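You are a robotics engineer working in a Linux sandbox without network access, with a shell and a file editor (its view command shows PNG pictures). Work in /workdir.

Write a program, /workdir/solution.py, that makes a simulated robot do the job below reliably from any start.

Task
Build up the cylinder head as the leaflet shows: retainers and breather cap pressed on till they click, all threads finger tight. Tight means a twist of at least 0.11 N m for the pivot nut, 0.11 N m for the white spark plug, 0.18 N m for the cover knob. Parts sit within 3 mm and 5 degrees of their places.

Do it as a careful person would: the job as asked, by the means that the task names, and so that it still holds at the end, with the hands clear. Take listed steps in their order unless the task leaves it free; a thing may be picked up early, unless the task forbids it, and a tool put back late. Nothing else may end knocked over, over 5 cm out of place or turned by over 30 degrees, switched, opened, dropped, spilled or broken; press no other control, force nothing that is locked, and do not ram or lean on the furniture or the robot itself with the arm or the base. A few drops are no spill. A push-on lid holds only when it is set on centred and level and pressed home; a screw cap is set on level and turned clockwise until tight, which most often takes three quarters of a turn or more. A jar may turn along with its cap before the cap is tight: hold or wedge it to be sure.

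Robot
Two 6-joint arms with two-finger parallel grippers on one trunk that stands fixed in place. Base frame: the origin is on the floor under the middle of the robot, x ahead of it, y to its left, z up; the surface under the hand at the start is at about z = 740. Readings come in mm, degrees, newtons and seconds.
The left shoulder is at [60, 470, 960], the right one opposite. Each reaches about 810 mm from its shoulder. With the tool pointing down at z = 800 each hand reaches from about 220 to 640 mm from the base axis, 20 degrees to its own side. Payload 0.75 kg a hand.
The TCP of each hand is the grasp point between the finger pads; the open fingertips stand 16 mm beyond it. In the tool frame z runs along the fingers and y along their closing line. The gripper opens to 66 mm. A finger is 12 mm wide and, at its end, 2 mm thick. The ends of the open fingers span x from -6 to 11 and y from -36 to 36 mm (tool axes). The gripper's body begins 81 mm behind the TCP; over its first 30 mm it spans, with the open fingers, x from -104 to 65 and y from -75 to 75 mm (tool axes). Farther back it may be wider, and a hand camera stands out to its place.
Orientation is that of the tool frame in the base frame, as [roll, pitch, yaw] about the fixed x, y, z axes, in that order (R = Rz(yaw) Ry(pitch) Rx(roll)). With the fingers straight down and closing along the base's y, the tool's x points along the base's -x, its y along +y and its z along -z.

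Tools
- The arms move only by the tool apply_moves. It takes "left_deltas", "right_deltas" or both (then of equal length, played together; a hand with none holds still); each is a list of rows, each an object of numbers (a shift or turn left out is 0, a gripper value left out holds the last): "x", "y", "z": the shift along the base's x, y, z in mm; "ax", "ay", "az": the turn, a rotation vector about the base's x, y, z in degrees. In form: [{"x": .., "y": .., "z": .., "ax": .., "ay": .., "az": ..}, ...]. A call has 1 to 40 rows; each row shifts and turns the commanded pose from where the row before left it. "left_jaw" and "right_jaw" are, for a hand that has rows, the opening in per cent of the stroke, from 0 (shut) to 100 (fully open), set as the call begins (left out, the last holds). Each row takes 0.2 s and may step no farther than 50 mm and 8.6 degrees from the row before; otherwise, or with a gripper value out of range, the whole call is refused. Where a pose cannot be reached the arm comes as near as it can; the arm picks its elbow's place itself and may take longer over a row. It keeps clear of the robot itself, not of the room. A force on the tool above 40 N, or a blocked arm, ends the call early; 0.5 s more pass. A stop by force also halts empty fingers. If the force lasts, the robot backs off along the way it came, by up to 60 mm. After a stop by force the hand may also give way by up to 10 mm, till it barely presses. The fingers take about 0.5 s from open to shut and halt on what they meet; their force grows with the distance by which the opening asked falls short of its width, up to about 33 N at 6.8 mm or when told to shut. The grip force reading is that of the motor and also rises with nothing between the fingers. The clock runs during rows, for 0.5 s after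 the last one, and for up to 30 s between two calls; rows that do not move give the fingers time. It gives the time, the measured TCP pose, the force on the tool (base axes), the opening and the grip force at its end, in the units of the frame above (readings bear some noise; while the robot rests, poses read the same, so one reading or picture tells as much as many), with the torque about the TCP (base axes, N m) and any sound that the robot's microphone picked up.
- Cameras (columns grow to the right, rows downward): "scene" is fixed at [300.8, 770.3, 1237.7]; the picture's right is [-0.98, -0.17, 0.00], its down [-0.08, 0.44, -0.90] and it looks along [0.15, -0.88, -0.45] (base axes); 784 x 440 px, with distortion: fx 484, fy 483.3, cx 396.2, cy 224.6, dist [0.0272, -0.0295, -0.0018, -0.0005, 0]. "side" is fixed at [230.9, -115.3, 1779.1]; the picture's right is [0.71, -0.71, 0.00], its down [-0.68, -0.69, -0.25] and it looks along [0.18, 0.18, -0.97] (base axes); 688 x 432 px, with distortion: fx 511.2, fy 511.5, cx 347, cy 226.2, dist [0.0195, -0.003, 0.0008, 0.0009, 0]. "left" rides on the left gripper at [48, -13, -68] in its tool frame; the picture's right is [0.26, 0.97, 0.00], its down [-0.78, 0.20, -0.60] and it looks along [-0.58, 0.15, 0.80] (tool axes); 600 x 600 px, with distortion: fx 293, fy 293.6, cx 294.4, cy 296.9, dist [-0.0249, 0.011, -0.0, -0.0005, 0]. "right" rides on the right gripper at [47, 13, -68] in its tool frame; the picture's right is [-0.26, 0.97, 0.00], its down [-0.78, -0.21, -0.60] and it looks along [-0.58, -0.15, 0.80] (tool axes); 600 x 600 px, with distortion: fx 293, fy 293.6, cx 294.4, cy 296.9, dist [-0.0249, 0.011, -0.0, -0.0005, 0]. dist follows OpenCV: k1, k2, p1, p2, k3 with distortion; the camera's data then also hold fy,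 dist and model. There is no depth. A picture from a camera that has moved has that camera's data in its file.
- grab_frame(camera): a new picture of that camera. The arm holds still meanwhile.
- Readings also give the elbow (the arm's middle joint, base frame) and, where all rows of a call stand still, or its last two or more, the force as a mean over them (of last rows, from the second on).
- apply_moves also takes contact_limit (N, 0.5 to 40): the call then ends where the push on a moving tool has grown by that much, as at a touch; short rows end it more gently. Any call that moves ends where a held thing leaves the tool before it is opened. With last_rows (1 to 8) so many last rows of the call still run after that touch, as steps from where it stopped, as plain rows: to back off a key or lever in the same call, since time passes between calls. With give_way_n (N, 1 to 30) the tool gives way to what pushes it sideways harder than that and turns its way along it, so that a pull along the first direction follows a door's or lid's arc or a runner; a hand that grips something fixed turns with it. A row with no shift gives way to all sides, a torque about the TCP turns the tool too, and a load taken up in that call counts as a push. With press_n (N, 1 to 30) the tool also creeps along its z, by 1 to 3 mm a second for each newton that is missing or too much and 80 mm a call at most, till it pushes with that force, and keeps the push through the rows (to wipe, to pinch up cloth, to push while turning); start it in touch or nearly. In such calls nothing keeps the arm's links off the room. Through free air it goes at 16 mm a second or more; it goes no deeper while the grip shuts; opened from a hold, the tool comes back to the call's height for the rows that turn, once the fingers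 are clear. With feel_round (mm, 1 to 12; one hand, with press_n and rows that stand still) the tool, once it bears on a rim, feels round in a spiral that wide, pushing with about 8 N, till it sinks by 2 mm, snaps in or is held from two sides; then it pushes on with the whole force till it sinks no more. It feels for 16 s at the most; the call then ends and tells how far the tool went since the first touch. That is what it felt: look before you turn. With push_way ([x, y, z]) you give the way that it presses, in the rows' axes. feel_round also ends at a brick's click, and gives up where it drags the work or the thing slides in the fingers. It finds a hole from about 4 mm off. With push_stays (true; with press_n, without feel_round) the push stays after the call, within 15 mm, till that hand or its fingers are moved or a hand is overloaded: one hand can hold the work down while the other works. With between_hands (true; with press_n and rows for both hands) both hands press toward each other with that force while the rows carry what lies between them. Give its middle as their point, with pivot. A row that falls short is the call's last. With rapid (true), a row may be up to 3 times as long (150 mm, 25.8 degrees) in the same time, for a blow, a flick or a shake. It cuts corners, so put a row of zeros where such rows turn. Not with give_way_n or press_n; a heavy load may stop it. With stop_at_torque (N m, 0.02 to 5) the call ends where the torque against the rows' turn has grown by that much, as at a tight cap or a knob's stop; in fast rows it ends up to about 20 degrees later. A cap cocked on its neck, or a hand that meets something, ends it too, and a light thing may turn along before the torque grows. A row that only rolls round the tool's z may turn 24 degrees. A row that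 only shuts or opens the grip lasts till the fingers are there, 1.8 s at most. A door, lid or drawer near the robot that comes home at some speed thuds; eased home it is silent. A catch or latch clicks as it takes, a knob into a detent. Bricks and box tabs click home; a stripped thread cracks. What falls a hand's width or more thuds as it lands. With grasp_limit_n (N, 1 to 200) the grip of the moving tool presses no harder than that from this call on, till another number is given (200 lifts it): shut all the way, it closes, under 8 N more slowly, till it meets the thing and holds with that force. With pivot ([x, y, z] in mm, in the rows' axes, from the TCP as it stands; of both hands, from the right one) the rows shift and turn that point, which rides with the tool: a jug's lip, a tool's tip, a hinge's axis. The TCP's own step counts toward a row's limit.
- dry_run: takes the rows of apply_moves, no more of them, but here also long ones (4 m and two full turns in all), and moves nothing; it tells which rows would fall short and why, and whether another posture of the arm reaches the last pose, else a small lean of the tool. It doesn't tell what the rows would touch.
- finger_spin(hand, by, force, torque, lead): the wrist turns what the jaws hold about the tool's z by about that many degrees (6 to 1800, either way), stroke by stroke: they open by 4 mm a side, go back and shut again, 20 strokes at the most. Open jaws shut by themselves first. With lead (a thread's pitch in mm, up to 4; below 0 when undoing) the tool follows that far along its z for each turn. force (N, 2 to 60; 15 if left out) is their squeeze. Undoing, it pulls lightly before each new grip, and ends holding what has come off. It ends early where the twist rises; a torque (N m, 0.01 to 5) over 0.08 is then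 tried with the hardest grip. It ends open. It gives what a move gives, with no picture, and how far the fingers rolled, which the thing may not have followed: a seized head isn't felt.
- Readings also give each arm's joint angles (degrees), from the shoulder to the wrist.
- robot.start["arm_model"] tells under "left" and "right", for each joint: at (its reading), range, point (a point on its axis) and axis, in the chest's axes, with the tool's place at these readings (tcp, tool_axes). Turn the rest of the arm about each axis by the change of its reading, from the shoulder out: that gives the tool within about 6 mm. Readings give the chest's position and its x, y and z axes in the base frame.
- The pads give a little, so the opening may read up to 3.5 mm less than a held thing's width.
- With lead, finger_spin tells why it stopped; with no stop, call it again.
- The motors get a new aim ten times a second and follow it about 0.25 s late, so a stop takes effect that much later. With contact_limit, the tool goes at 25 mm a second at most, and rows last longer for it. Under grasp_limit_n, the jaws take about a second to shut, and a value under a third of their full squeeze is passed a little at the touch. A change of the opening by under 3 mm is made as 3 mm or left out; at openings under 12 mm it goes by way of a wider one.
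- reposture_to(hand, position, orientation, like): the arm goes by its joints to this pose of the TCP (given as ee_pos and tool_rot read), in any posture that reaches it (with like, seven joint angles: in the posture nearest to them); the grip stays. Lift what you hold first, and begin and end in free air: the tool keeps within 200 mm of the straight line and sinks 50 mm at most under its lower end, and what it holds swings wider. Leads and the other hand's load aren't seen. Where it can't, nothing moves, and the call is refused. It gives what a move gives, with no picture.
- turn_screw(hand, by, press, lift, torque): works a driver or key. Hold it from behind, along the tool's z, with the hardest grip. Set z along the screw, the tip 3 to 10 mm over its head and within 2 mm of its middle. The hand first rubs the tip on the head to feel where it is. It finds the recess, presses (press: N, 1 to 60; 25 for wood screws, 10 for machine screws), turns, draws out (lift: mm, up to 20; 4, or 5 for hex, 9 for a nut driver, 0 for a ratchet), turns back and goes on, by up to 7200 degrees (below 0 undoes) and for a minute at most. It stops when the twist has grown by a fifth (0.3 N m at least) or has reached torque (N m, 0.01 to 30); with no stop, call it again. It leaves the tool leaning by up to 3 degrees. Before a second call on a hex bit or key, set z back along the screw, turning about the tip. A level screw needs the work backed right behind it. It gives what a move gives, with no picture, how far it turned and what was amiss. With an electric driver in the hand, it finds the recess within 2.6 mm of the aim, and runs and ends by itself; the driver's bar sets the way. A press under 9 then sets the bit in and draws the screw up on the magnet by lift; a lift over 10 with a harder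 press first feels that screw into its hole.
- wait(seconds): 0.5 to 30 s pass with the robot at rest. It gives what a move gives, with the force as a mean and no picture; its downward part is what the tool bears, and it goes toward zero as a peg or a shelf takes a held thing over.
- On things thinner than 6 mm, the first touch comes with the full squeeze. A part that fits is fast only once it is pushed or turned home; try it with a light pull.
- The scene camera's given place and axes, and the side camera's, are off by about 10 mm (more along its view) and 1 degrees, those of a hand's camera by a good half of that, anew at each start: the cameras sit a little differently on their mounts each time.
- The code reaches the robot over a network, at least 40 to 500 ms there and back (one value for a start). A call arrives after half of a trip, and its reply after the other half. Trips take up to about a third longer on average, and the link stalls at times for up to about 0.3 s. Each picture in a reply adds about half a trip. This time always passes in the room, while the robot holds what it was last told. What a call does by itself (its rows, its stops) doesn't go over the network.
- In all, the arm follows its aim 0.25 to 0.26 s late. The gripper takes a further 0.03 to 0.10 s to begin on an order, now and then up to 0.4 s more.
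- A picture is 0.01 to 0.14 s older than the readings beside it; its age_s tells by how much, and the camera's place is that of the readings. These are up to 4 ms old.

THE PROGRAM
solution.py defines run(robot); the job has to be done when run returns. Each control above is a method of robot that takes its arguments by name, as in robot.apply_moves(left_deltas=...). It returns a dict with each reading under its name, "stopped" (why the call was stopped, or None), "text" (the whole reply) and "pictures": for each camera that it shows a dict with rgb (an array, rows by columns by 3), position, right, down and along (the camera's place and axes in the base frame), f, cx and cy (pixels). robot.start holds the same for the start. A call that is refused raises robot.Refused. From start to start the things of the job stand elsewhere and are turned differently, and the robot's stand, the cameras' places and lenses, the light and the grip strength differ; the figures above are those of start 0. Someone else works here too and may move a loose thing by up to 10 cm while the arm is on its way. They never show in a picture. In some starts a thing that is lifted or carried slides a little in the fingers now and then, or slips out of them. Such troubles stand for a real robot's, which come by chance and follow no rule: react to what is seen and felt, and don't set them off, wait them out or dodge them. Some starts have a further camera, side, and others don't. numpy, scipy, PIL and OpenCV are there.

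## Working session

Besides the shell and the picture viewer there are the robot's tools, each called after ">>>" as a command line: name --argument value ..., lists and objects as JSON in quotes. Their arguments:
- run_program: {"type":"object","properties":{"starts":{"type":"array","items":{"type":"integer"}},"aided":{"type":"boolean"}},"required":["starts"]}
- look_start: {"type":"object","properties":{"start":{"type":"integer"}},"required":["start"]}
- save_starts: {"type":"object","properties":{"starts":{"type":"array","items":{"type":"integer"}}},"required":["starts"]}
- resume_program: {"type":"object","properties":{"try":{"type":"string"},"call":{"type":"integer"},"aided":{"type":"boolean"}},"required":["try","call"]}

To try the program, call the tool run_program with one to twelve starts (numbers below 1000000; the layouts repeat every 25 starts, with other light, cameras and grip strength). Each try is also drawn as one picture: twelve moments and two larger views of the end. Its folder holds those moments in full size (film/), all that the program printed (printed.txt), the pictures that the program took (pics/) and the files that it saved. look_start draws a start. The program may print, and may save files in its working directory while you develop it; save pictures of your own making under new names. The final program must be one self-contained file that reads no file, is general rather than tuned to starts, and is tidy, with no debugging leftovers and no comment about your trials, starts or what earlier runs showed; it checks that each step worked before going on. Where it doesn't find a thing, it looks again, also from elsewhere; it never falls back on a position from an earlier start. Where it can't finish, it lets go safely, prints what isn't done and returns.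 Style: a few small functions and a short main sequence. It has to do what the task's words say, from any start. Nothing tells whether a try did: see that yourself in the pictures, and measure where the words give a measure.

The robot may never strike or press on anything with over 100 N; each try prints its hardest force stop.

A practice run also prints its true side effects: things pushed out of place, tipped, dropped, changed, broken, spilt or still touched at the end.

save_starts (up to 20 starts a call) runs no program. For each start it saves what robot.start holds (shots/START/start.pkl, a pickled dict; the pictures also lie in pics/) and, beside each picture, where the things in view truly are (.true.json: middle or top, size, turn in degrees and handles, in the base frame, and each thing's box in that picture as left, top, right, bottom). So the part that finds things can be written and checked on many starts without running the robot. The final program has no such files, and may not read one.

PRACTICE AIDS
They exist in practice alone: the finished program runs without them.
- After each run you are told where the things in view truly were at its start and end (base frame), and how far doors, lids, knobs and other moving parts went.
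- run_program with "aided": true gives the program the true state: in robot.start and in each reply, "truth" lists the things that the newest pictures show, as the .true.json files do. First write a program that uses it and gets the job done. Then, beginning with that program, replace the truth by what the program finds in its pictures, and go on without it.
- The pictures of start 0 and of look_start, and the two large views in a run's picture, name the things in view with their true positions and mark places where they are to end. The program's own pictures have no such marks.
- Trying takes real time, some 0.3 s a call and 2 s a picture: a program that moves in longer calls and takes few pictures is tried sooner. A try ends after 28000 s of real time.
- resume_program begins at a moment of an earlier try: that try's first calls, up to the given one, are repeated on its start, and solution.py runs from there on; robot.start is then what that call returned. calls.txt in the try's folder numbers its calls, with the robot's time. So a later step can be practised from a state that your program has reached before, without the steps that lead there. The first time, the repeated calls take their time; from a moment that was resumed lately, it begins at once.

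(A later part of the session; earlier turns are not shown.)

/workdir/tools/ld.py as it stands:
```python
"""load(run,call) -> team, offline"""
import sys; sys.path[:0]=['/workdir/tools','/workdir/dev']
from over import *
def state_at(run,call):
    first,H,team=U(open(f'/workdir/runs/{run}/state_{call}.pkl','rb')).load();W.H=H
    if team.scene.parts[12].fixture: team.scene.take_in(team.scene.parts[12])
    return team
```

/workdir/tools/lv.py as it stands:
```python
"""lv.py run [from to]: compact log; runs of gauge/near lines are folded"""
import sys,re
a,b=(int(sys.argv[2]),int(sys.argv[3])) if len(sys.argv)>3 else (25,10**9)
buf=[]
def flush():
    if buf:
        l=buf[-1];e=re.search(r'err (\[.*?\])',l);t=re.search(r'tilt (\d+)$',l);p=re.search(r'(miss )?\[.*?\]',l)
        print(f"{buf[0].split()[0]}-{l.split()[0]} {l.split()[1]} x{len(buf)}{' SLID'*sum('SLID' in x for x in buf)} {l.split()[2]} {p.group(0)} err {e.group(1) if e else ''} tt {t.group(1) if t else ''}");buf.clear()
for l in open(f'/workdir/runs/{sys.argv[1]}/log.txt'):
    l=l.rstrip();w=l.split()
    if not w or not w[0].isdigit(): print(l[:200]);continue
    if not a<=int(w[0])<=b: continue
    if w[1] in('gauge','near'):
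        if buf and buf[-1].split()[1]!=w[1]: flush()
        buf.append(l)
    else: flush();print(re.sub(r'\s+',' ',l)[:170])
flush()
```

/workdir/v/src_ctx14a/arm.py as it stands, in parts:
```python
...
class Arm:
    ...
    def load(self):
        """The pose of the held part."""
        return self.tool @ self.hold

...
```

View /workdir/v/a.png

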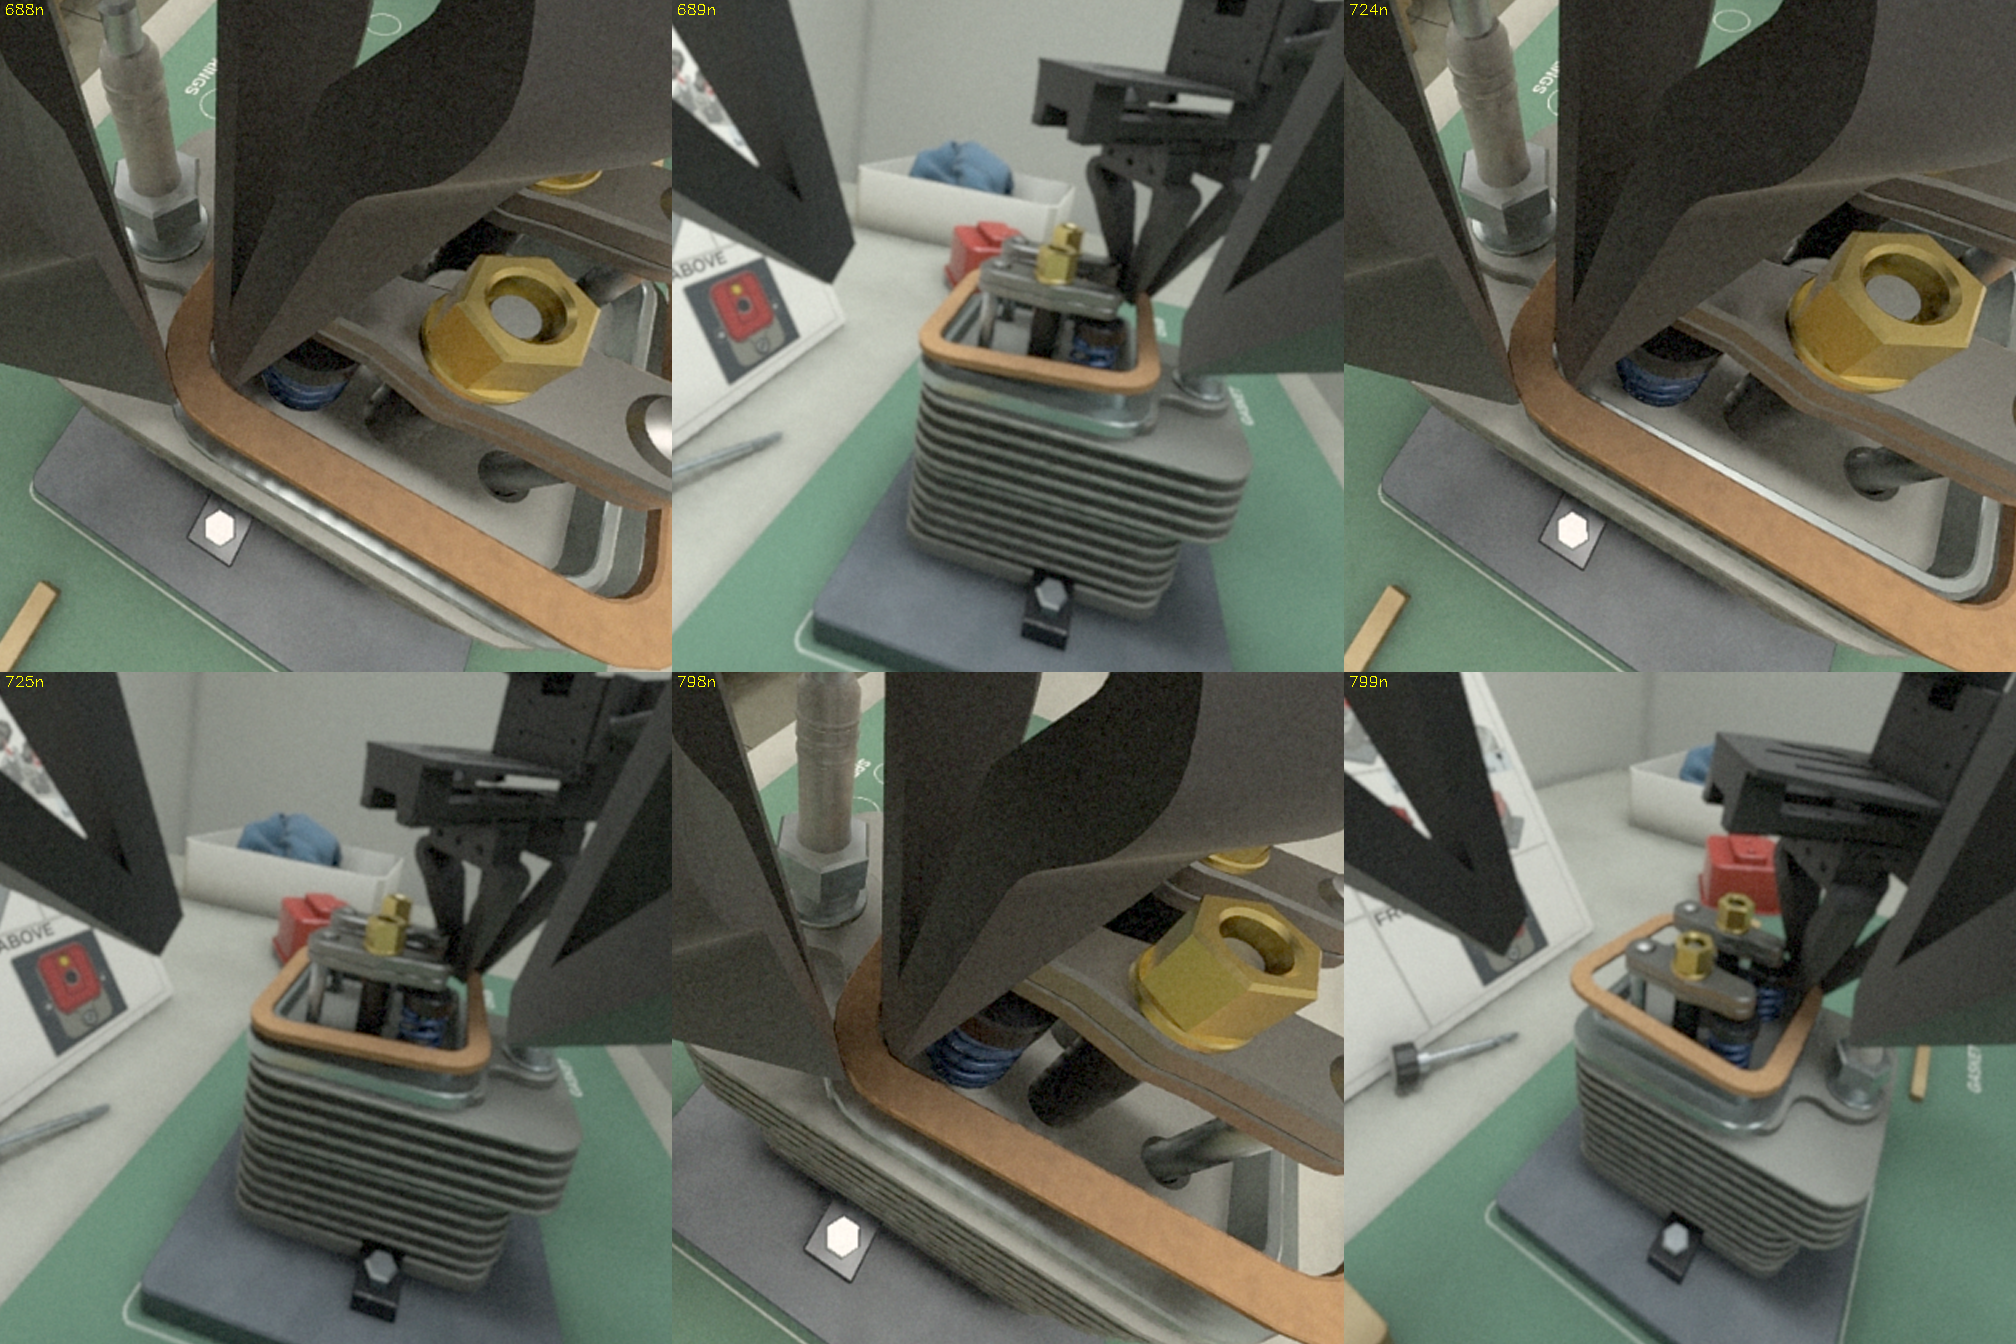

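```bash
cd /workdir; for s in 101 103 106 107 110 112 113 114 117; do echo "--- $s"; awk '/== gasket/{g=1} /== cover/{g=0} g' runs/027_start$s/log.txt | grep "plan\|caught\|SETBACK\|inspect\|aside" | sed 's/roll.*gap [0-9.]* *//; s/ F \[.*//; s/|true.*err/err/' | tr -s ' ' | awk '/caught/{if(c++%7==0)print;next}{c=0;print}' | cut -c1-130; done
```

```text
--- 101
806 plan gasket right cost 20 lean -9 w 9 gap 24.983987204259062 final True tilt 9
843 caught [-26.1 -38.4 111.1] [ 14.5 -0.7 109.1]
924 !! SETBACK gasket the gasket does not go in
953 caught [-25. -38.2 111.4] [ 16.2 -0.6 111.6]
1067 !! SETBACK gasket the gasket does not go in
1081 aside [-69.4 186.7 0. ] tilt 0.0 yaw 180 0.51 err [ 4.1 1.1 -2. ] yaw 178 tilt 1
1081 plan gasket right cost 24 lean 0 w 9 gap 21.0 final True tilt 0
1127 inspect 0.95 True [18.4 -0.7 98. ] tilt 0.3 yaw 179 err [ 0.5 -1.3 0. ] yaw 178 tilt 0
--- 103
795 plan gasket left cost 21 lean -9 w 9 gap 26.873764768692777 final True tilt 9
835 caught [-23.9 37.8 111.8] [ 16.8 -0.1 109. ]
964 !! SETBACK gasket the gasket does not go in
996 caught [-21.3 36. 112.2] [ 19.9 -1.4 114.8]
1086 !! SETBACK gasket the gasket does not go in
1101 aside [-130.4 -34.2 11. ] tilt 0.0 yaw -29 0.54 err [ 1.9 -0.7 -75. ] yaw -28 tilt 2
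1101 plan gasket left cost 31 lean -9 w 9 gap 20.02940321130919 final True tilt 9
1103 plan gasket left cost 24 lean -9 w 9 gap 26.873764768692777 final True tilt 9
1105 !! SETBACK gasket the gasket does not lie as was thought
1113 plan gasket left cost 30 lean -9 w 9 gap 29.147741520843848 final True tilt 9
1121 !! SETBACK gasket the fingers did not close on the gasket
1124 plan gasket left cost 27 lean -9 w 9 gap 29.147741520843848 final True tilt 5
1127 !! SETBACK gasket the gasket does not lie as was thought
1136 plan gasket left cost 29 lean -9 w 9 gap 26.873764768692777 final True tilt 9
1140 !! SETBACK gasket the gasket does not lie as was thought
1148 plan gasket left cost 31 lean -9 w 9 gap 29.147741520843848 final True tilt 9
1159 !! SETBACK gasket the fingers did not close on the gasket
1162 plan gasket left cost 27 lean -9 w 9 gap 25.02940321130919 final True tilt 12
1165 !! SETBACK gasket the gasket does not lie as was thought
1174 plan gasket left cost 31 lean -9 w 9 gap 25.02940321130919 final True tilt 9
1182 !! SETBACK gasket the fingers did not close on the gasket
1184 plan gasket left cost 28 lean 0 w 9 gap 21.0 final True tilt 6
1187 plan gasket left cost 29 lean -9 w 9 gap 20.02940321130919 final True tilt 9
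1194 !! SETBACK gasket the fingers did not close on the gasket
1197 plan gasket left cost 33 lean 18 w 9 gap 24.123875185930217 final True tilt 14
1200 plan gasket left cost 32 lean -9 w 9 gap 20.02940321130919 final True tilt 9
1209 !! SETBACK gasket the fingers did not close on the gasket
1211 plan gasket left cost 29 lean -9 w 9 gap 26.873764768692777 final True tilt 1
1214 plan gasket left cost 45 lean -9 w 9 gap 16.0 final True tilt 9
1216 plan gasket left cost 47 lean -9 w 9 gap 16.0 final True tilt 9
1253 caught [-23.9 0.9 121.1] [ 19.8 0.7 110.1]
1276 inspect 0.87 True [18.5 -0.2 97.9] tilt 0.2 yaw -180 err [ 1.5 -0.6 -0.1] yaw -178 tilt 0
--- 106
673 plan gasket right cost 20 lean -9 w 9 gap 24.983987204259062 final True tilt 9
698 caught [-21.3 -37.7 112. ] [ 19.3 0.9 111.5]
764 !! SETBACK gasket the gasket does not go in
796 caught [-21.5 -35.8 112.1] [ 20. 1.3 112.3]
895 !! SETBACK gasket the gasket does not go in
902 !! SETBACK gasket the gasket can't be put there as it is held
907 !! SETBACK gasket the gasket can't be put there as it is held
919 aside [-75.7 128.7 11. ] tilt 0.0 yaw 155 0.56 err [-0.2 2.2 -3. ] yaw 152 tilt 2
919 plan gasket right cost 20 lean -9 w 9 gap 24.983987204259062 final True tilt 9
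932 !! SETBACK gasket the fingers did not close on the gasket
934 plan gasket right cost 27 lean 18 w 9 gap 24.123875185930217 final True tilt 20
944 !! SETBACK gasket the fingers did not close on the gasket
947 plan gasket right cost 26 lean 9 w 9 gap 21.0 final True tilt 8
955 !! SETBACK gasket the fingers did not close on the gasket
957 plan gasket right cost 27 lean 0 w 9 gap 21.0 final True tilt 5
969 !! SETBACK gasket the fingers did not close on the gasket
971 plan gasket right cost 28 lean 0 w 9 gap 21.0 final True tilt 9
1009 inspect 0.86 True [18.1 0.4 97.8] tilt 0.6 yaw 180 err [ 0.1 0.7 -0.2] yaw -2 tilt 0
--- 107
987 plan gasket right cost 20 lean -9 w 9 gap 24.983987204259062 final True tilt 9
998 !! SETBACK gasket stopped in row 6 (right hand): the held thing left the tool; the commanded pose is now the measured one
1006 plan gasket right cost 20 lean -9 w 9 gap 24.983987204259062 final True tilt 9
1015 !! SETBACK gasket the fingers did not close on the gasket
1017 plan gasket right cost 29 lean -9 w 9 gap 24.983987204259062 final True tilt 6
1029 !! SETBACK gasket the fingers did not close on the gasket
1031 plan gasket right cost 24 lean -9 w 9 gap 24.983987204259062 final True tilt 6
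1091 caught [-27.1 -38.4 103.9] [ 14.5 -1.4 105.9]
1205 !! SETBACK gasket the gasket does not go in
1246 caught [-23.6 -37.3 110.4] [ 17.8 -0.3 112.9]
1357 !! SETBACK gasket the gasket does not go in
1372 aside [ 11. -245.2 21. ] tilt 0.0 yaw 60 0.40 err [ 4. 1.8 -2. ] yaw -120 tilt 4
1372 plan gasket right cost 21 lean -9 w 9 gap 24.983987204259062 final True tilt 9
1374 plan gasket right cost 29 lean 0 w 9 gap 25.141686021817023 final True tilt 0
1409 caught [-20. -38.5 112.6] [ 19.4 0.8 108.4]
1535 !! SETBACK gasket the gasket does not go in
--- 110
1306 plan gasket right cost 20 lean -9 w 9 gap 24.983987204259062 final True tilt 9
1336 caught [-21.7 -36.8 112.1] [ 19.2 1.2 114.7]
1459 !! SETBACK gasket the gasket does not go in
1485 caught [-21.9 -36.1 112.1] [ 19.1 2.1 113.9]
1590 !! SETBACK gasket the gasket does not go in
--- 112
658 plan gasket right cost 20 lean -9 w 9 gap 24.983987204259062 final True tilt 9
689 caught [-20.2 -36.8 121.2] [ 19.1 0.8 110.6]
773 !! SETBACK gasket the gasket does not go in
799 caught [-21.5 -36.5 111.7] [ 19. 1.6 115.7]
910 !! SETBACK gasket the gasket does not go in
925 aside [-139.5 168.4 0. ] tilt 0.0 yaw 150 0.52 err [-0.5 2.4 -5. ] yaw 150 tilt 1
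925 plan gasket right cost 29 lean 0 w 9 gap 21.0 final True tilt 0
968 inspect 0.96 True [18.1 -0.3 98. ] tilt 0.4 yaw -180 err [ 1.1 -1.3 -0. ] yaw -180 tilt 0
--- 113
1147 plan gasket left cost 30 lean 18 w 9 gap 21.0 final True tilt 18
1201 inspect 0.87 True [18.1 0.8 98.1] tilt 0.4 yaw 180 err [ 0.1 -0.2 0.1] yaw 0 tilt 0
--- 114
1088 plan gasket right cost 20 lean -9 w 9 gap 24.983987204259062 final True tilt 9
1115 caught [-22.8 -35.7 111.6] [ 18.7 1.3 114.5]
1202 !! SETBACK gasket the gasket does not go in
1230 caught [-22.5 -36.4 111.9] [ 18.8 1.4 112.4]
1314 !! SETBACK gasket the gasket does not go in
1330 aside [ 30.3 -113.3 21. ] tilt 0.0 yaw -179 0.53 err [-1.6 -1.2 -1. ] yaw 177 tilt 0
1330 plan gasket right cost 29 lean 0 w 9 gap 21.0 final True tilt 0
1364 caught [-24.2 2. 121.2] [ 20.4 2.3 111.5]
1396 inspect 0.95 True [18.6 -0.8 97.3] tilt 1.1 yaw 180 err [ 0.6 -1.1 -0.7] yaw -4 tilt 0
--- 117
1416 plan gasket left cost 21 lean -9 w 9 gap 26.873764768692777 final True tilt 9
1427 !! SETBACK gasket stopped in row 5 (left hand): the held thing left the tool; the commanded pose is now the measured one
1437 plan gasket left cost 22 lean -9 w 9 gap 21.873764768692777 final True tilt 9
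1440 !! SETBACK gasket the gasket does not lie as was thought
1467 plan gasket left cost 22 lean -9 w 9 gap 26.873764768692777 final True tilt 9
1469 plan gasket left cost 27 lean 0 w 9 gap 21.0 final True tilt 13
1478 !! SETBACK gasket stopped in row 4 (left hand): the held thing left the tool; the commanded pose is now the measured one
1527 inspect 0.81 False [18.6 -1.7 94.2] tilt 4.3 yaw -178 err [60.1 95.8 77.2] yaw 7 tilt 13
1527 !! SETBACK gasket the gasket does not sit right
1536 inspect 0.85 False [18.3 0. 94.3] tilt 0.7 yaw 0 err [59.7 97.7 77.3] yaw 7 tilt 13
1562 !! SETBACK gasket the gasket is not to be seen
```

```bash
cd /workdir; python3 tools/lv.py 027_start107 25 200 | cut -c1-175
```

```text
26 confirm [ -6.6 146.6 0. ] tilt 0.0 yaw 115 0.64 |true [ -8. 146. 11.] err [ 1.4 0.6 -0.5] yaw -61 tilt 0
28-30 near x2 0.81 miss [ 0.1 -0.1 -0.5] err [ 1.9  0.5 -0.5] tt 0
33-33 gauge x1 0.66/1 [ -7.3 145.3  36. ] err [ 1.5  0.3 -0.5] tt 1
33 == spring#0 placed=False t=89 real=237 cpu=47
34 watch left [ 42. 206.1 133.1]
37-43 gauge x3 0.66/2 [ -4.4  22.  124.9] err [ 1.1 -0.3  0.4] tt 2
43 lower 27.5 0 28.43
46-46 gauge x1 0.73/2 [ -5.2  17.9 106. ] err [ 1.3 -0.2  0.5] tt 2
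46 lower 10.43 0.0 9.54
49-49 gauge x1 0.56/2 [-3.1 19.8 97.7] err [ 1.8 -0.3  0.2] tt 4
49 lower 0 0.0 1.59
52-52 gauge x1 0.49/2 [-3.1 20.  97.6] err [ 1.9 -0.2  0.1] tt 4
52 lower 0 0.0 1.39
55-55 gauge x1 0.50/2 [-3.3 19.9 97.5] err [ 1.6 -0.4  0. ] tt 4
55 lower 0 2.5 1.23
58-58 gauge x1 0.53/2 [-3.3 19.9 97.2] err [ 1.8 -0.7 -0.3] tt 3
58 lower 0 5.0 0.76
63 inspect 0.86 True [-3.5 20. 97.7] tilt 0.7 yaw 0 |true [ -4. 20. 107.] err [ 0.6 -0.1 1.2] yaw -67 tilt 0
63 == spring#1 placed=False t=124 real=339 cpu=54
63 plan spring right cost 6 lean 9 w 19 gap 31.0 final True tilt 9
66 confirm [-159.9 72.6 0. ] tilt 0.0 yaw 97 0.71 |true [-161. 72. 11.] err [ 1.1 0.6 -0.5] yaw 128 tilt 0
68-70 near x2 1.00 miss [-0.4 -0.2 -0.5] err [ 0.5  0.8 -0.5] tt 0
73-73 gauge x1 1.00/1 [-160.5   71.7   37.2] err [ 0.7  0.8 -1.4] tt 1
73 == spring#1 placed=False t=144 real=364 cpu=58
74 watch left [-157.5 139.4 133.1]
77-83 gauge x3 0.70/2 [ -3.2 -19.8 125.6] err [-0.2  0.4  0.1] tt 5
83 lower 27.5 0 29.44
86-86 gauge x1 0.88/2 [ -5.2 -20.8 106.9] err [-0.1  0.3  0.4] tt 5
86 lower 11.44 0.0 10.82
89-89 gauge x1 0.83/2 [ -3.6 -20.5  97.5] err [ 0.3  0.6 -0.1] tt 5
89 lower 0 0.0 1.34
92-92 gauge x1 0.73/2 [ -3.2 -20.2  97.4] err [-0.4 -0.1 -0.1] tt 4
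92 lower 0 0.0 1.24
95-95 gauge x1 0.91/2 [ -3.3 -19.9  97.7] err [-0.4  0.1  0.2] tt 4
95 lower 0 2.5 1.58
98-98 gauge x1 0.87/2 [ -3.9 -19.9  97.3] err [-0.4  0.1  0.8] tt 0
98 lower 0 5.0 0.93
103 inspect 0.74 False [ -1.7 -20.4 90.9] tilt 1.2 yaw 0 |true [ -4. -20. 107.] err [ 2.5 -0.3 -5.6] yaw 126 tilt 0
103 !! SETBACK spring the valve spring does not sit right F [0.5, 0.8, -5.3] T [0.07, -0.11, -0.07] gap 23.8
105 == spring#1 placed=False t=182 real=452 cpu=65
105 plan spring right cost 5 lean 9 w 19 gap 31.0 final True tilt 8
108 confirm [ -1.5 -19.7 90.9] tilt 1.3 yaw 0 0.71 |true [ -4. -20. 107.] err [ 2.7 0.4 -5.6] yaw 126 tilt 0
110-118 near x5 1.00 miss [-1.3 -1.2 -6.2] err [ 3.1  0.1 -5.5] tt 0
123 !! SETBACK spring the hand does not come free F [1.4, 1.5, -5.3] T [0.08, -0.06, 0.04] gap 18.0
125 == spring#1 placed=False t=209 real=509 cpu=68
128 !! SETBACK spring the hand does not come free F [1.4, 1.4, -4.4] T [0.09, -0.06, 0.01] gap 18.0
130 == spring#1 placed=False t=215 real=519 cpu=68
134 !! SETBACK spring the hand does not come free F [-2.6, -1.3, -3.9] T [0.02, -0.15, -0.1] gap 18.0
136 == spring#1 placed=False t=222 real=531 cpu=69
139-139 gauge x1 1.00/1 [ -9.  -28.  128.8] err [ 3.3  0.1 -5.7] tt 3
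142 !! SETBACK spring the hand does not come free F [3.1, 3.1, -3.0] T [-0.06, -0.02, -0.1] gap 17.6
144 == spring#1 placed=False t=232 real=550 cpu=70
147-147 gauge x1 1.00/1 [ -8.5 -27.6 144.3] err [ 2.8  0.6 -5.2] tt 3
149 !! SETBACK spring stopped in row 3 (right hand): the held thing left the tool; the commanded pose is now the measured one F [-0.6, 1.6, 3.4] T [-0.14, 0.02, -0.07] ga
151 == spring#1 placed=False t=242 real=564 cpu=72
152 == spring#1 placed=False t=243 real=565 cpu=72
159 search
159 spring [-4.9 19.1 98. ] tilt 0.0 yaw 116 0.17
159 == spring#1 placed=False t=264 real=597 cpu=78
159 plan spring right cost 11 lean 18 w 19 gap 31.0 final True tilt 18
162 confirm [-4.5 20.2 98. ] tilt 0.0 yaw 116 0.17 |true [ -4. 20. 107.] err [-0.5 0.2 1.5] yaw -67 tilt 0
164-166 near x2 0.91 miss [ 0.1 -0.7  0.1] err [-1.  -0.1  1.5] tt 0
169-169 gauge x1 0.91/1 [ -5.4  19.1 133.3] err [-1.6  0.2  1.8] tt 2
169 == spring#1 placed=False t=287 real=630 cpu=81
170 watch left [-12.8 209.9 133.1]
173-185 gauge x5 0.59/2 [ -4.1 -19.2 124.7] err [-2.2  1.6  2.2] tt 1
185 lower 27.5 0 28.58
188-188 gauge x1 0.72/2 [ -3.7 -21.2 106.1] err [-0.5  0.7  0.6] tt 2
188 lower 10.58 0.0 10.03
191-191 gauge x1 0.78/2 [ -4.2 -19.8  97.5] err [-0.   0.2 -0. ] tt 2
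191 lower 0 0.0 1.38
194-194 gauge x1 0.70/2 [ -3.7 -20.1  95.6] err [ 0.3 -0.  -1.9] tt 2
194 lower 0 0.0 -0.48
198 inspect 0.95 True [ -3.3 -20.3 95.2] tilt 1.2 yaw -30 |true [ -4. -20. 107.] err [ 0.7 -0.1 -1.3] yaw -87 tilt 0
198 == retainer#2 placed=False t=317 real=711 cpu=87
198 plan retainer right cost 9 lean 9 w 20 gap 32.4 final True tilt 9
```

```bash
cd /workdir; cat > tools/calls.py <<'E'
"""calls.py run a b: each call with rows, stop, joints, force"""
import sys; sys.path[:0]=['/workdir/tools']
from ld import *
L=pickle.load(open(f'/workdir/runs/{sys.argv[1]}/log.pkl','rb'));a,b=map(int,sys.argv[2:4]);n=L[0].get('first',0) if L[0]['name']=='note' else 0;t=0
for e in L:
    if e['name']=='note': continue
    n+=1;r,k=e['reply'],e['args']
    if a<=n<=b:
        if e['name']=='grab_frame':
            if len(sys.argv)>4: print(n,'pic',k['camera'],f"real {e['real']:.1f}")
        else:
            h=k.get('hand') or ('left' if 'left_deltas' in k else 'right');rows=k.get(h+'_deltas',[]);s=np.sum([[x.get(c,0) for c in('x','y','z','ax','ay','az')] for x in rows],0) if rows else ''
            print(n,e['name'][:5],h[0],len(rows),s,'jaw',round(k[h+'_jaw']*.66,1) if h+'_jaw' in k else '-','->',np.array(r[h+'_ee_pos']),'q',np.array(r[h+'_joint angles'])[[0,1,3,4,5,6]],'F',r[h+'_force'],'gap',r[h+'_finger_gap'],f"dt {r['time_s']-t:.1f}/{e['real']:.1f}",(r['stopped'] or '')[:70],(r.get('heard') or '')[:30])
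    t=r.get('time_s',t)
E
python3 tools/calls.py 027_start107 99 150; python3 tools/over.py 027_start107 300 1.7 4 102 103 108 118 139 138 147 146 2>&1 | tail -1
```

```text
99 apply r 2 [ 4.9  3.4 15.9  1.4 -2.   0.2] jaw - -> [ 455.8 -122.9  873.8] q [42.1 37.2 70.2 -2.4 69.4 46.2] F [7.6, 7.8, 2.5] gap 17.8 dt 2.3/3.9  
100 apply r 3 [0 0 0 0 0 0] jaw 23.8 -> [ 455.6 -122.4  873.7] q [42.3 37.2 70.3 -2.7 69.2 46.2] F [4.9, 4.6, -0.1] gap 23.8 dt 1.6/2.0  
101 apply r 4 [ 0.3  1.2 52.6  0.7 -1.   0.6] jaw - -> [ 454.4 -124.   914.6] q [42.2 34.9 66.3 -2.6 76.  45.7] F [0.5, 0.8, -5.3] gap 23.8 dt 1.5/2.2  
104 apply r 2 [ -2.2  -2.9 -12.2  -1.    1.   -0.2] jaw - -> [ 454.2 -124.3  911. ] q [42.2 34.8 67.2 -2.6 75.1 45.7] F [6.8, 6.6, 0.6] gap 23.8 dt 3.4/1.9  
105 repos r 0  jaw - -> [ 454.  -124.3  909.8] q [42.2 34.8 67.4 -2.6 74.8 45.7] F [2.3, 3.5, -0.1] gap 23.8 dt 1.0/0.7  
106 apply l 19 [-49.8 455.1  38.8  13.5  27.4  37.6] jaw - -> [ 310.2  424.8 1009. ] q [ 10.3 -25.9 125.5  -0.1  70.    0.4] F [5.0, -3.0, 1.1] gap 66.0 dt 5.1/3.7  
107 apply r 5 [ 2.7 -1.2 10.2  0.4 -2.7 14.5] jaw 66.0 -> [ 456.1 -124.6  914.5] q [42.1 33.3 69.2 -2.6 72.3 31. ] F [8.1, 8.8, -0.8] gap 66.0 dt 1.8/1.7  
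109 apply r 3 [ -2.2   3.6 -42.3  -1.    0.8   0. ] jaw 31.0 -> [ 458.  -122.5  885.4] q [42.1 35.2 71.6 -2.7 67.7 31.2] F [1.6, -0.4, 3.1] gap 31.0 dt 3.4/2.1  
111 apply r 3 [  2.8   0.8 -15.    0.1   0.8  -0.4] jaw - -> [ 457.7 -121.8  874.8] q [42.1 36.4 71.6 -2.6 67.  31.5] F [-10.4, -8.4, 8.0] gap 31.3 dt 1.9/2.2  
113 apply r 3 [ 0.7 -0.4 -2.7 -0.2 -0.2  0.2] jaw - -> [ 458.9 -120.9  874.7] q [42.1 36.4 71.6 -2.7 66.6 31.8] F [-5.0, -3.4, 8.9] gap 31.0 dt 1.9/3.6  
115 apply r 3 [-0.9 -0.3 -2.4 -0.3  0.3  0.2] jaw - -> [ 459.1 -120.7  874.7] q [42.1 36.5 71.5 -2.8 66.7 31.6] F [-3.3, -2.6, 12.3] gap 31.2 dt 1.9/4.6  
117 apply r 3 [-0.4 -0.8 -2.8 -0.2  0.3 -0.2] jaw - -> [ 459.2 -120.6  874.6] q [42.1 36.5 71.5 -2.8 66.6 31.6] F [-4.5, -2.0, 14.0] gap 31.3 dt 1.9/4.1  
119 apply r 3 [-0.6 -0.5 -2.5 -0.2  0.2 -0. ] jaw - -> [ 459.4 -120.7  874.7] q [42.1 36.5 71.5 -2.8 66.6 32. ] F [-2.1, -1.2, 15.5] gap 31.2 dt 1.9/4.0  
120 apply r 3 [0 0 0 0 0 0] jaw 0.0 -> [ 460.8 -121.   873.5] q [42.1 36.6 71.5 -2.9 66.3 31.9] F [-1.1, 0.1, 11.8] gap 18.0 dt 1.5/4.2  
121 apply r 4 [ 4.4  3.1 57.4  1.5 -1.8  0.2] jaw - -> [ 458.5 -122.8  898.6] q [42.  35.4 68.6 -2.7 71.8 31.1] F [-1.0, 0.1, -4.8] gap 18.0 dt 1.6/3.6  
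122 apply r 2 [ 0.4 -0.4  0.  -0.1 -0.1 -0.3] jaw - -> [ 458.7 -122.7  899.1] q [42.  35.4 68.5 -2.7 71.8 31.1] F [1.2, 1.5, -4.8] gap 18.0 dt 1.2/1.5  
123 apply r 2 [-1.3  1.5 -0.  -0.   0.   0.2] jaw - -> [ 458.9 -122.6  899.5] q [42.  35.4 68.5 -2.7 71.8 31.1] F [1.4, 1.5, -5.3] gap 18.0 dt 1.1/1.9  
124 apply r 2 [ -2.1  -4.4 -22.   -1.4   1.7   0.2] jaw - -> [ 457.7 -122.8  894.8] q [42.1 35.4 69.3 -2.6 70.9 30.8] F [1.0, 1.1, 3.3] gap 18.0 dt 1.1/1.8  
125 repos r 0  jaw - -> [ 457.5 -123.1  891. ] q [42.1 35.6 69.7 -2.6 70.4 30.8] F [0.7, 0.6, 3.7] gap 18.0 dt 1.0/1.4  
126 apply r 4 [ 0.9  0.9 44.1  0.7 -0.7  0.4] jaw - -> [ 455.9 -124.8  915.1] q [42.  34.9 66.2 -2.5 75.9 30.2] F [0.0, -0.4, -3.7] gap 18.0 dt 1.7/3.8  
127 apply r 2 [-0.2  0.2 -0.   0.1  0.1 -0.3] jaw - -> [ 455.9 -124.7  915.6] q [42.  34.9 66.2 -2.5 76.  30.2] F [0.6, 1.5, -3.5] gap 18.0 dt 1.1/1.5  
128 apply r 2 [ 0.2 -0.2  0.  -0.1 -0.1  0. ] jaw - -> [ 455.8 -124.8  915.8] q [42.  34.8 66.1 -2.5 76.  30.2] F [1.4, 1.4, -4.4] gap 18.0 dt 1.2/1.4  
129 apply r 2 [ -2.8  -2.9 -23.1  -1.5   1.7   0.3] jaw - -> [ 454.5 -125.4  910.1] q [42.  34.8 67.3 -2.4 74.9 29.9] F [1.0, 2.1, 2.0] gap 18.0 dt 1.2/1.6  
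130 repos r 0  jaw - -> [ 454.4 -125.6  906.4] q [42.  34.9 67.8 -2.4 74.3 29.9] F [0.1, 0.3, 2.5] gap 18.0 dt 1.0/1.2  
131 apply r 3 [0 0 0 0 0 0] jaw 0.0 -> [ 454.3 -125.7  906. ] q [42.  34.9 67.9 -2.4 74.2 29.9] F [-0.2, 1.0, 3.3] gap 18.0 dt 1.3/1.8  
132 apply r 2 [ 1.3  1.1 16.1  0.6 -0.7  0.2] jaw - -> [ 452.7 -127.6  907.5] q [42.  34.9 67.6 -2.4 75.4 29.5] F [0.1, 2.0, -2.9] gap 18.0 dt 1.2/1.7  
133 apply r 2 [-1.3  1.5  0.   0.   0.  -0.1] jaw - -> [ 452.8 -127.5  907.8] q [42.  34.9 67.6 -2.4 75.4 29.5] F [0.7, 0.2, -2.7] gap 18.0 dt 1.1/1.5  
134 apply r 2 [ 1.3 -1.5  0.   0.  -0.  -0.2] jaw - -> [ 453.2 -127.3  908.7] q [42.  34.9 67.4 -2.4 75.5 29.4] F [-2.6, -1.3, -3.9] gap 18.0 dt 1.2/1.4  
135 apply r 2 [ -2.6  -3.  -17.5  -1.2   1.3   0.5] jaw - -> [ 452.4 -127.3  905.5] q [42.  35.  67.9 -2.4 74.9 29.1] F [1.7, 2.8, 7.3] gap 17.8 dt 1.2/2.1  
136 repos r 0  jaw - -> [ 452.9 -127.   905.3] q [42.  35.  68.  -2.4 74.7 29. ] F [3.7, 4.6, 9.3] gap 17.8 dt 0.9/3.5  
137 apply r 3 [0 0 0 0 0 0] jaw 0.0 -> [ 452.8 -127.3  904.7] q [42.  35.  68.1 -2.4 74.6 28.9] F [1.6, 2.6, 6.9] gap 17.6 dt 1.4/3.4  
138 apply r 2 [ 1.9  1.4 20.6  0.8 -0.8  0.3] jaw - -> [ 452.2 -127.9  910.9] q [42.  35.  66.8 -2.4 76.5 28.2] F [-0.3, -0.7, -1.6] gap 17.6 dt 1.1/2.4  
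140 apply r 4 [-1.2 -1.3 32.3 -0.5  0.4  0.7] jaw - -> [ 452.5 -128.3  935.1] q [41.9 35.  62.1 -2.4 82.4 27.5] F [-0.1, 0.2, -5.4] gap 17.6 dt 3.3/3.6  
141 apply r 2 [-0.2  0.2 -0.   0.1  0.1 -0.3] jaw - -> [ 452.6 -128.3  935.6] q [41.9 35.  62.1 -2.4 82.5 27.5] F [3.0, 3.0, -2.0] gap 17.6 dt 1.1/1.4  
142 apply r 2 [-0. -0. -0.  0.  0.  0.] jaw - -> [ 452.9 -128.3  935.9] q [41.9 34.9 62.  -2.4 82.5 27.5] F [3.1, 3.1, -3.0] gap 17.6 dt 1.2/1.3  
143 apply r 2 [  0.   -1.2 -22.6  -1.5   1.6   0.5] jaw - -> [ 452.9 -127.3  932.4] q [42.  35.3 62.  -2.2 82.2 27.1] F [-0.8, -0.4, 2.3] gap 17.6 dt 1.1/1.6  
144 repos r 0  jaw - -> [ 452.8 -127.4  928.8] q [42.  35.3 62.7 -2.2 81.4 27.1] F [0.0, 1.5, 3.6] gap 17.6 dt 1.0/1.1  
145 apply r 3 [0 0 0 0 0 0] jaw 0.0 -> [ 452.8 -127.5  928.3] q [41.9 35.4 62.7 -2.2 81.4 27.1] F [0.9, 1.6, 3.3] gap 17.6 dt 1.4/1.7  
146 apply r 2 [ 1.1  0.9 -0.9  0.2 -0.3  0.1] jaw - -> [ 453.  -127.1  926. ] q [41.9 35.4 63.1 -2.2 80.7 27. ] F [0.6, 0.4, 2.2] gap 17.6 dt 1.1/2.2  
148 apply r 13 [-144.6   65.2 -109.6   -1.1    4.1   56.2] jaw - -> [ 422.8 -109.4  901.8] q [45.5 35.3 68.  -1.8 77.4 17.8] F [5.0, 5.6, 1.8] gap 0.0 dt 3.6/3.8 stopped in row 3 (right hand): the held thing left the tool; the comma thud
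149 repos r 0  jaw - -> [ 422.6 -109.3  897.8] q [45.5 35.5 68.4 -1.7 76.8 17.8] F [-0.6, 1.6, 3.4] gap 0.0 dt 1.0/1.0  thud, thud, thud
150 apply r 2 [-0.2  0.1 -4.   0.   0.1  0.1] jaw - -> [ 422.3 -109.4  893.2] q [45.5 35.7 68.9 -1.7 76.2 17.4] F [1.8, 1.3, 2.8] gap 0.0 dt 1.2/1.1  
KeyError: 138
```

```bash
cd /workdir && ls && wc -l src/*.py
```

```text
dev
pics
runs
shots
solution.py
src
start0
tools
v
   290 src/arm.py
   432 src/find.py
   182 src/geom.py
   539 src/job.py
   115 src/kin.py
   148 src/parts.py
   310 src/plan.py
   152 src/sight.py
    94 src/world.py
  2262 total
```

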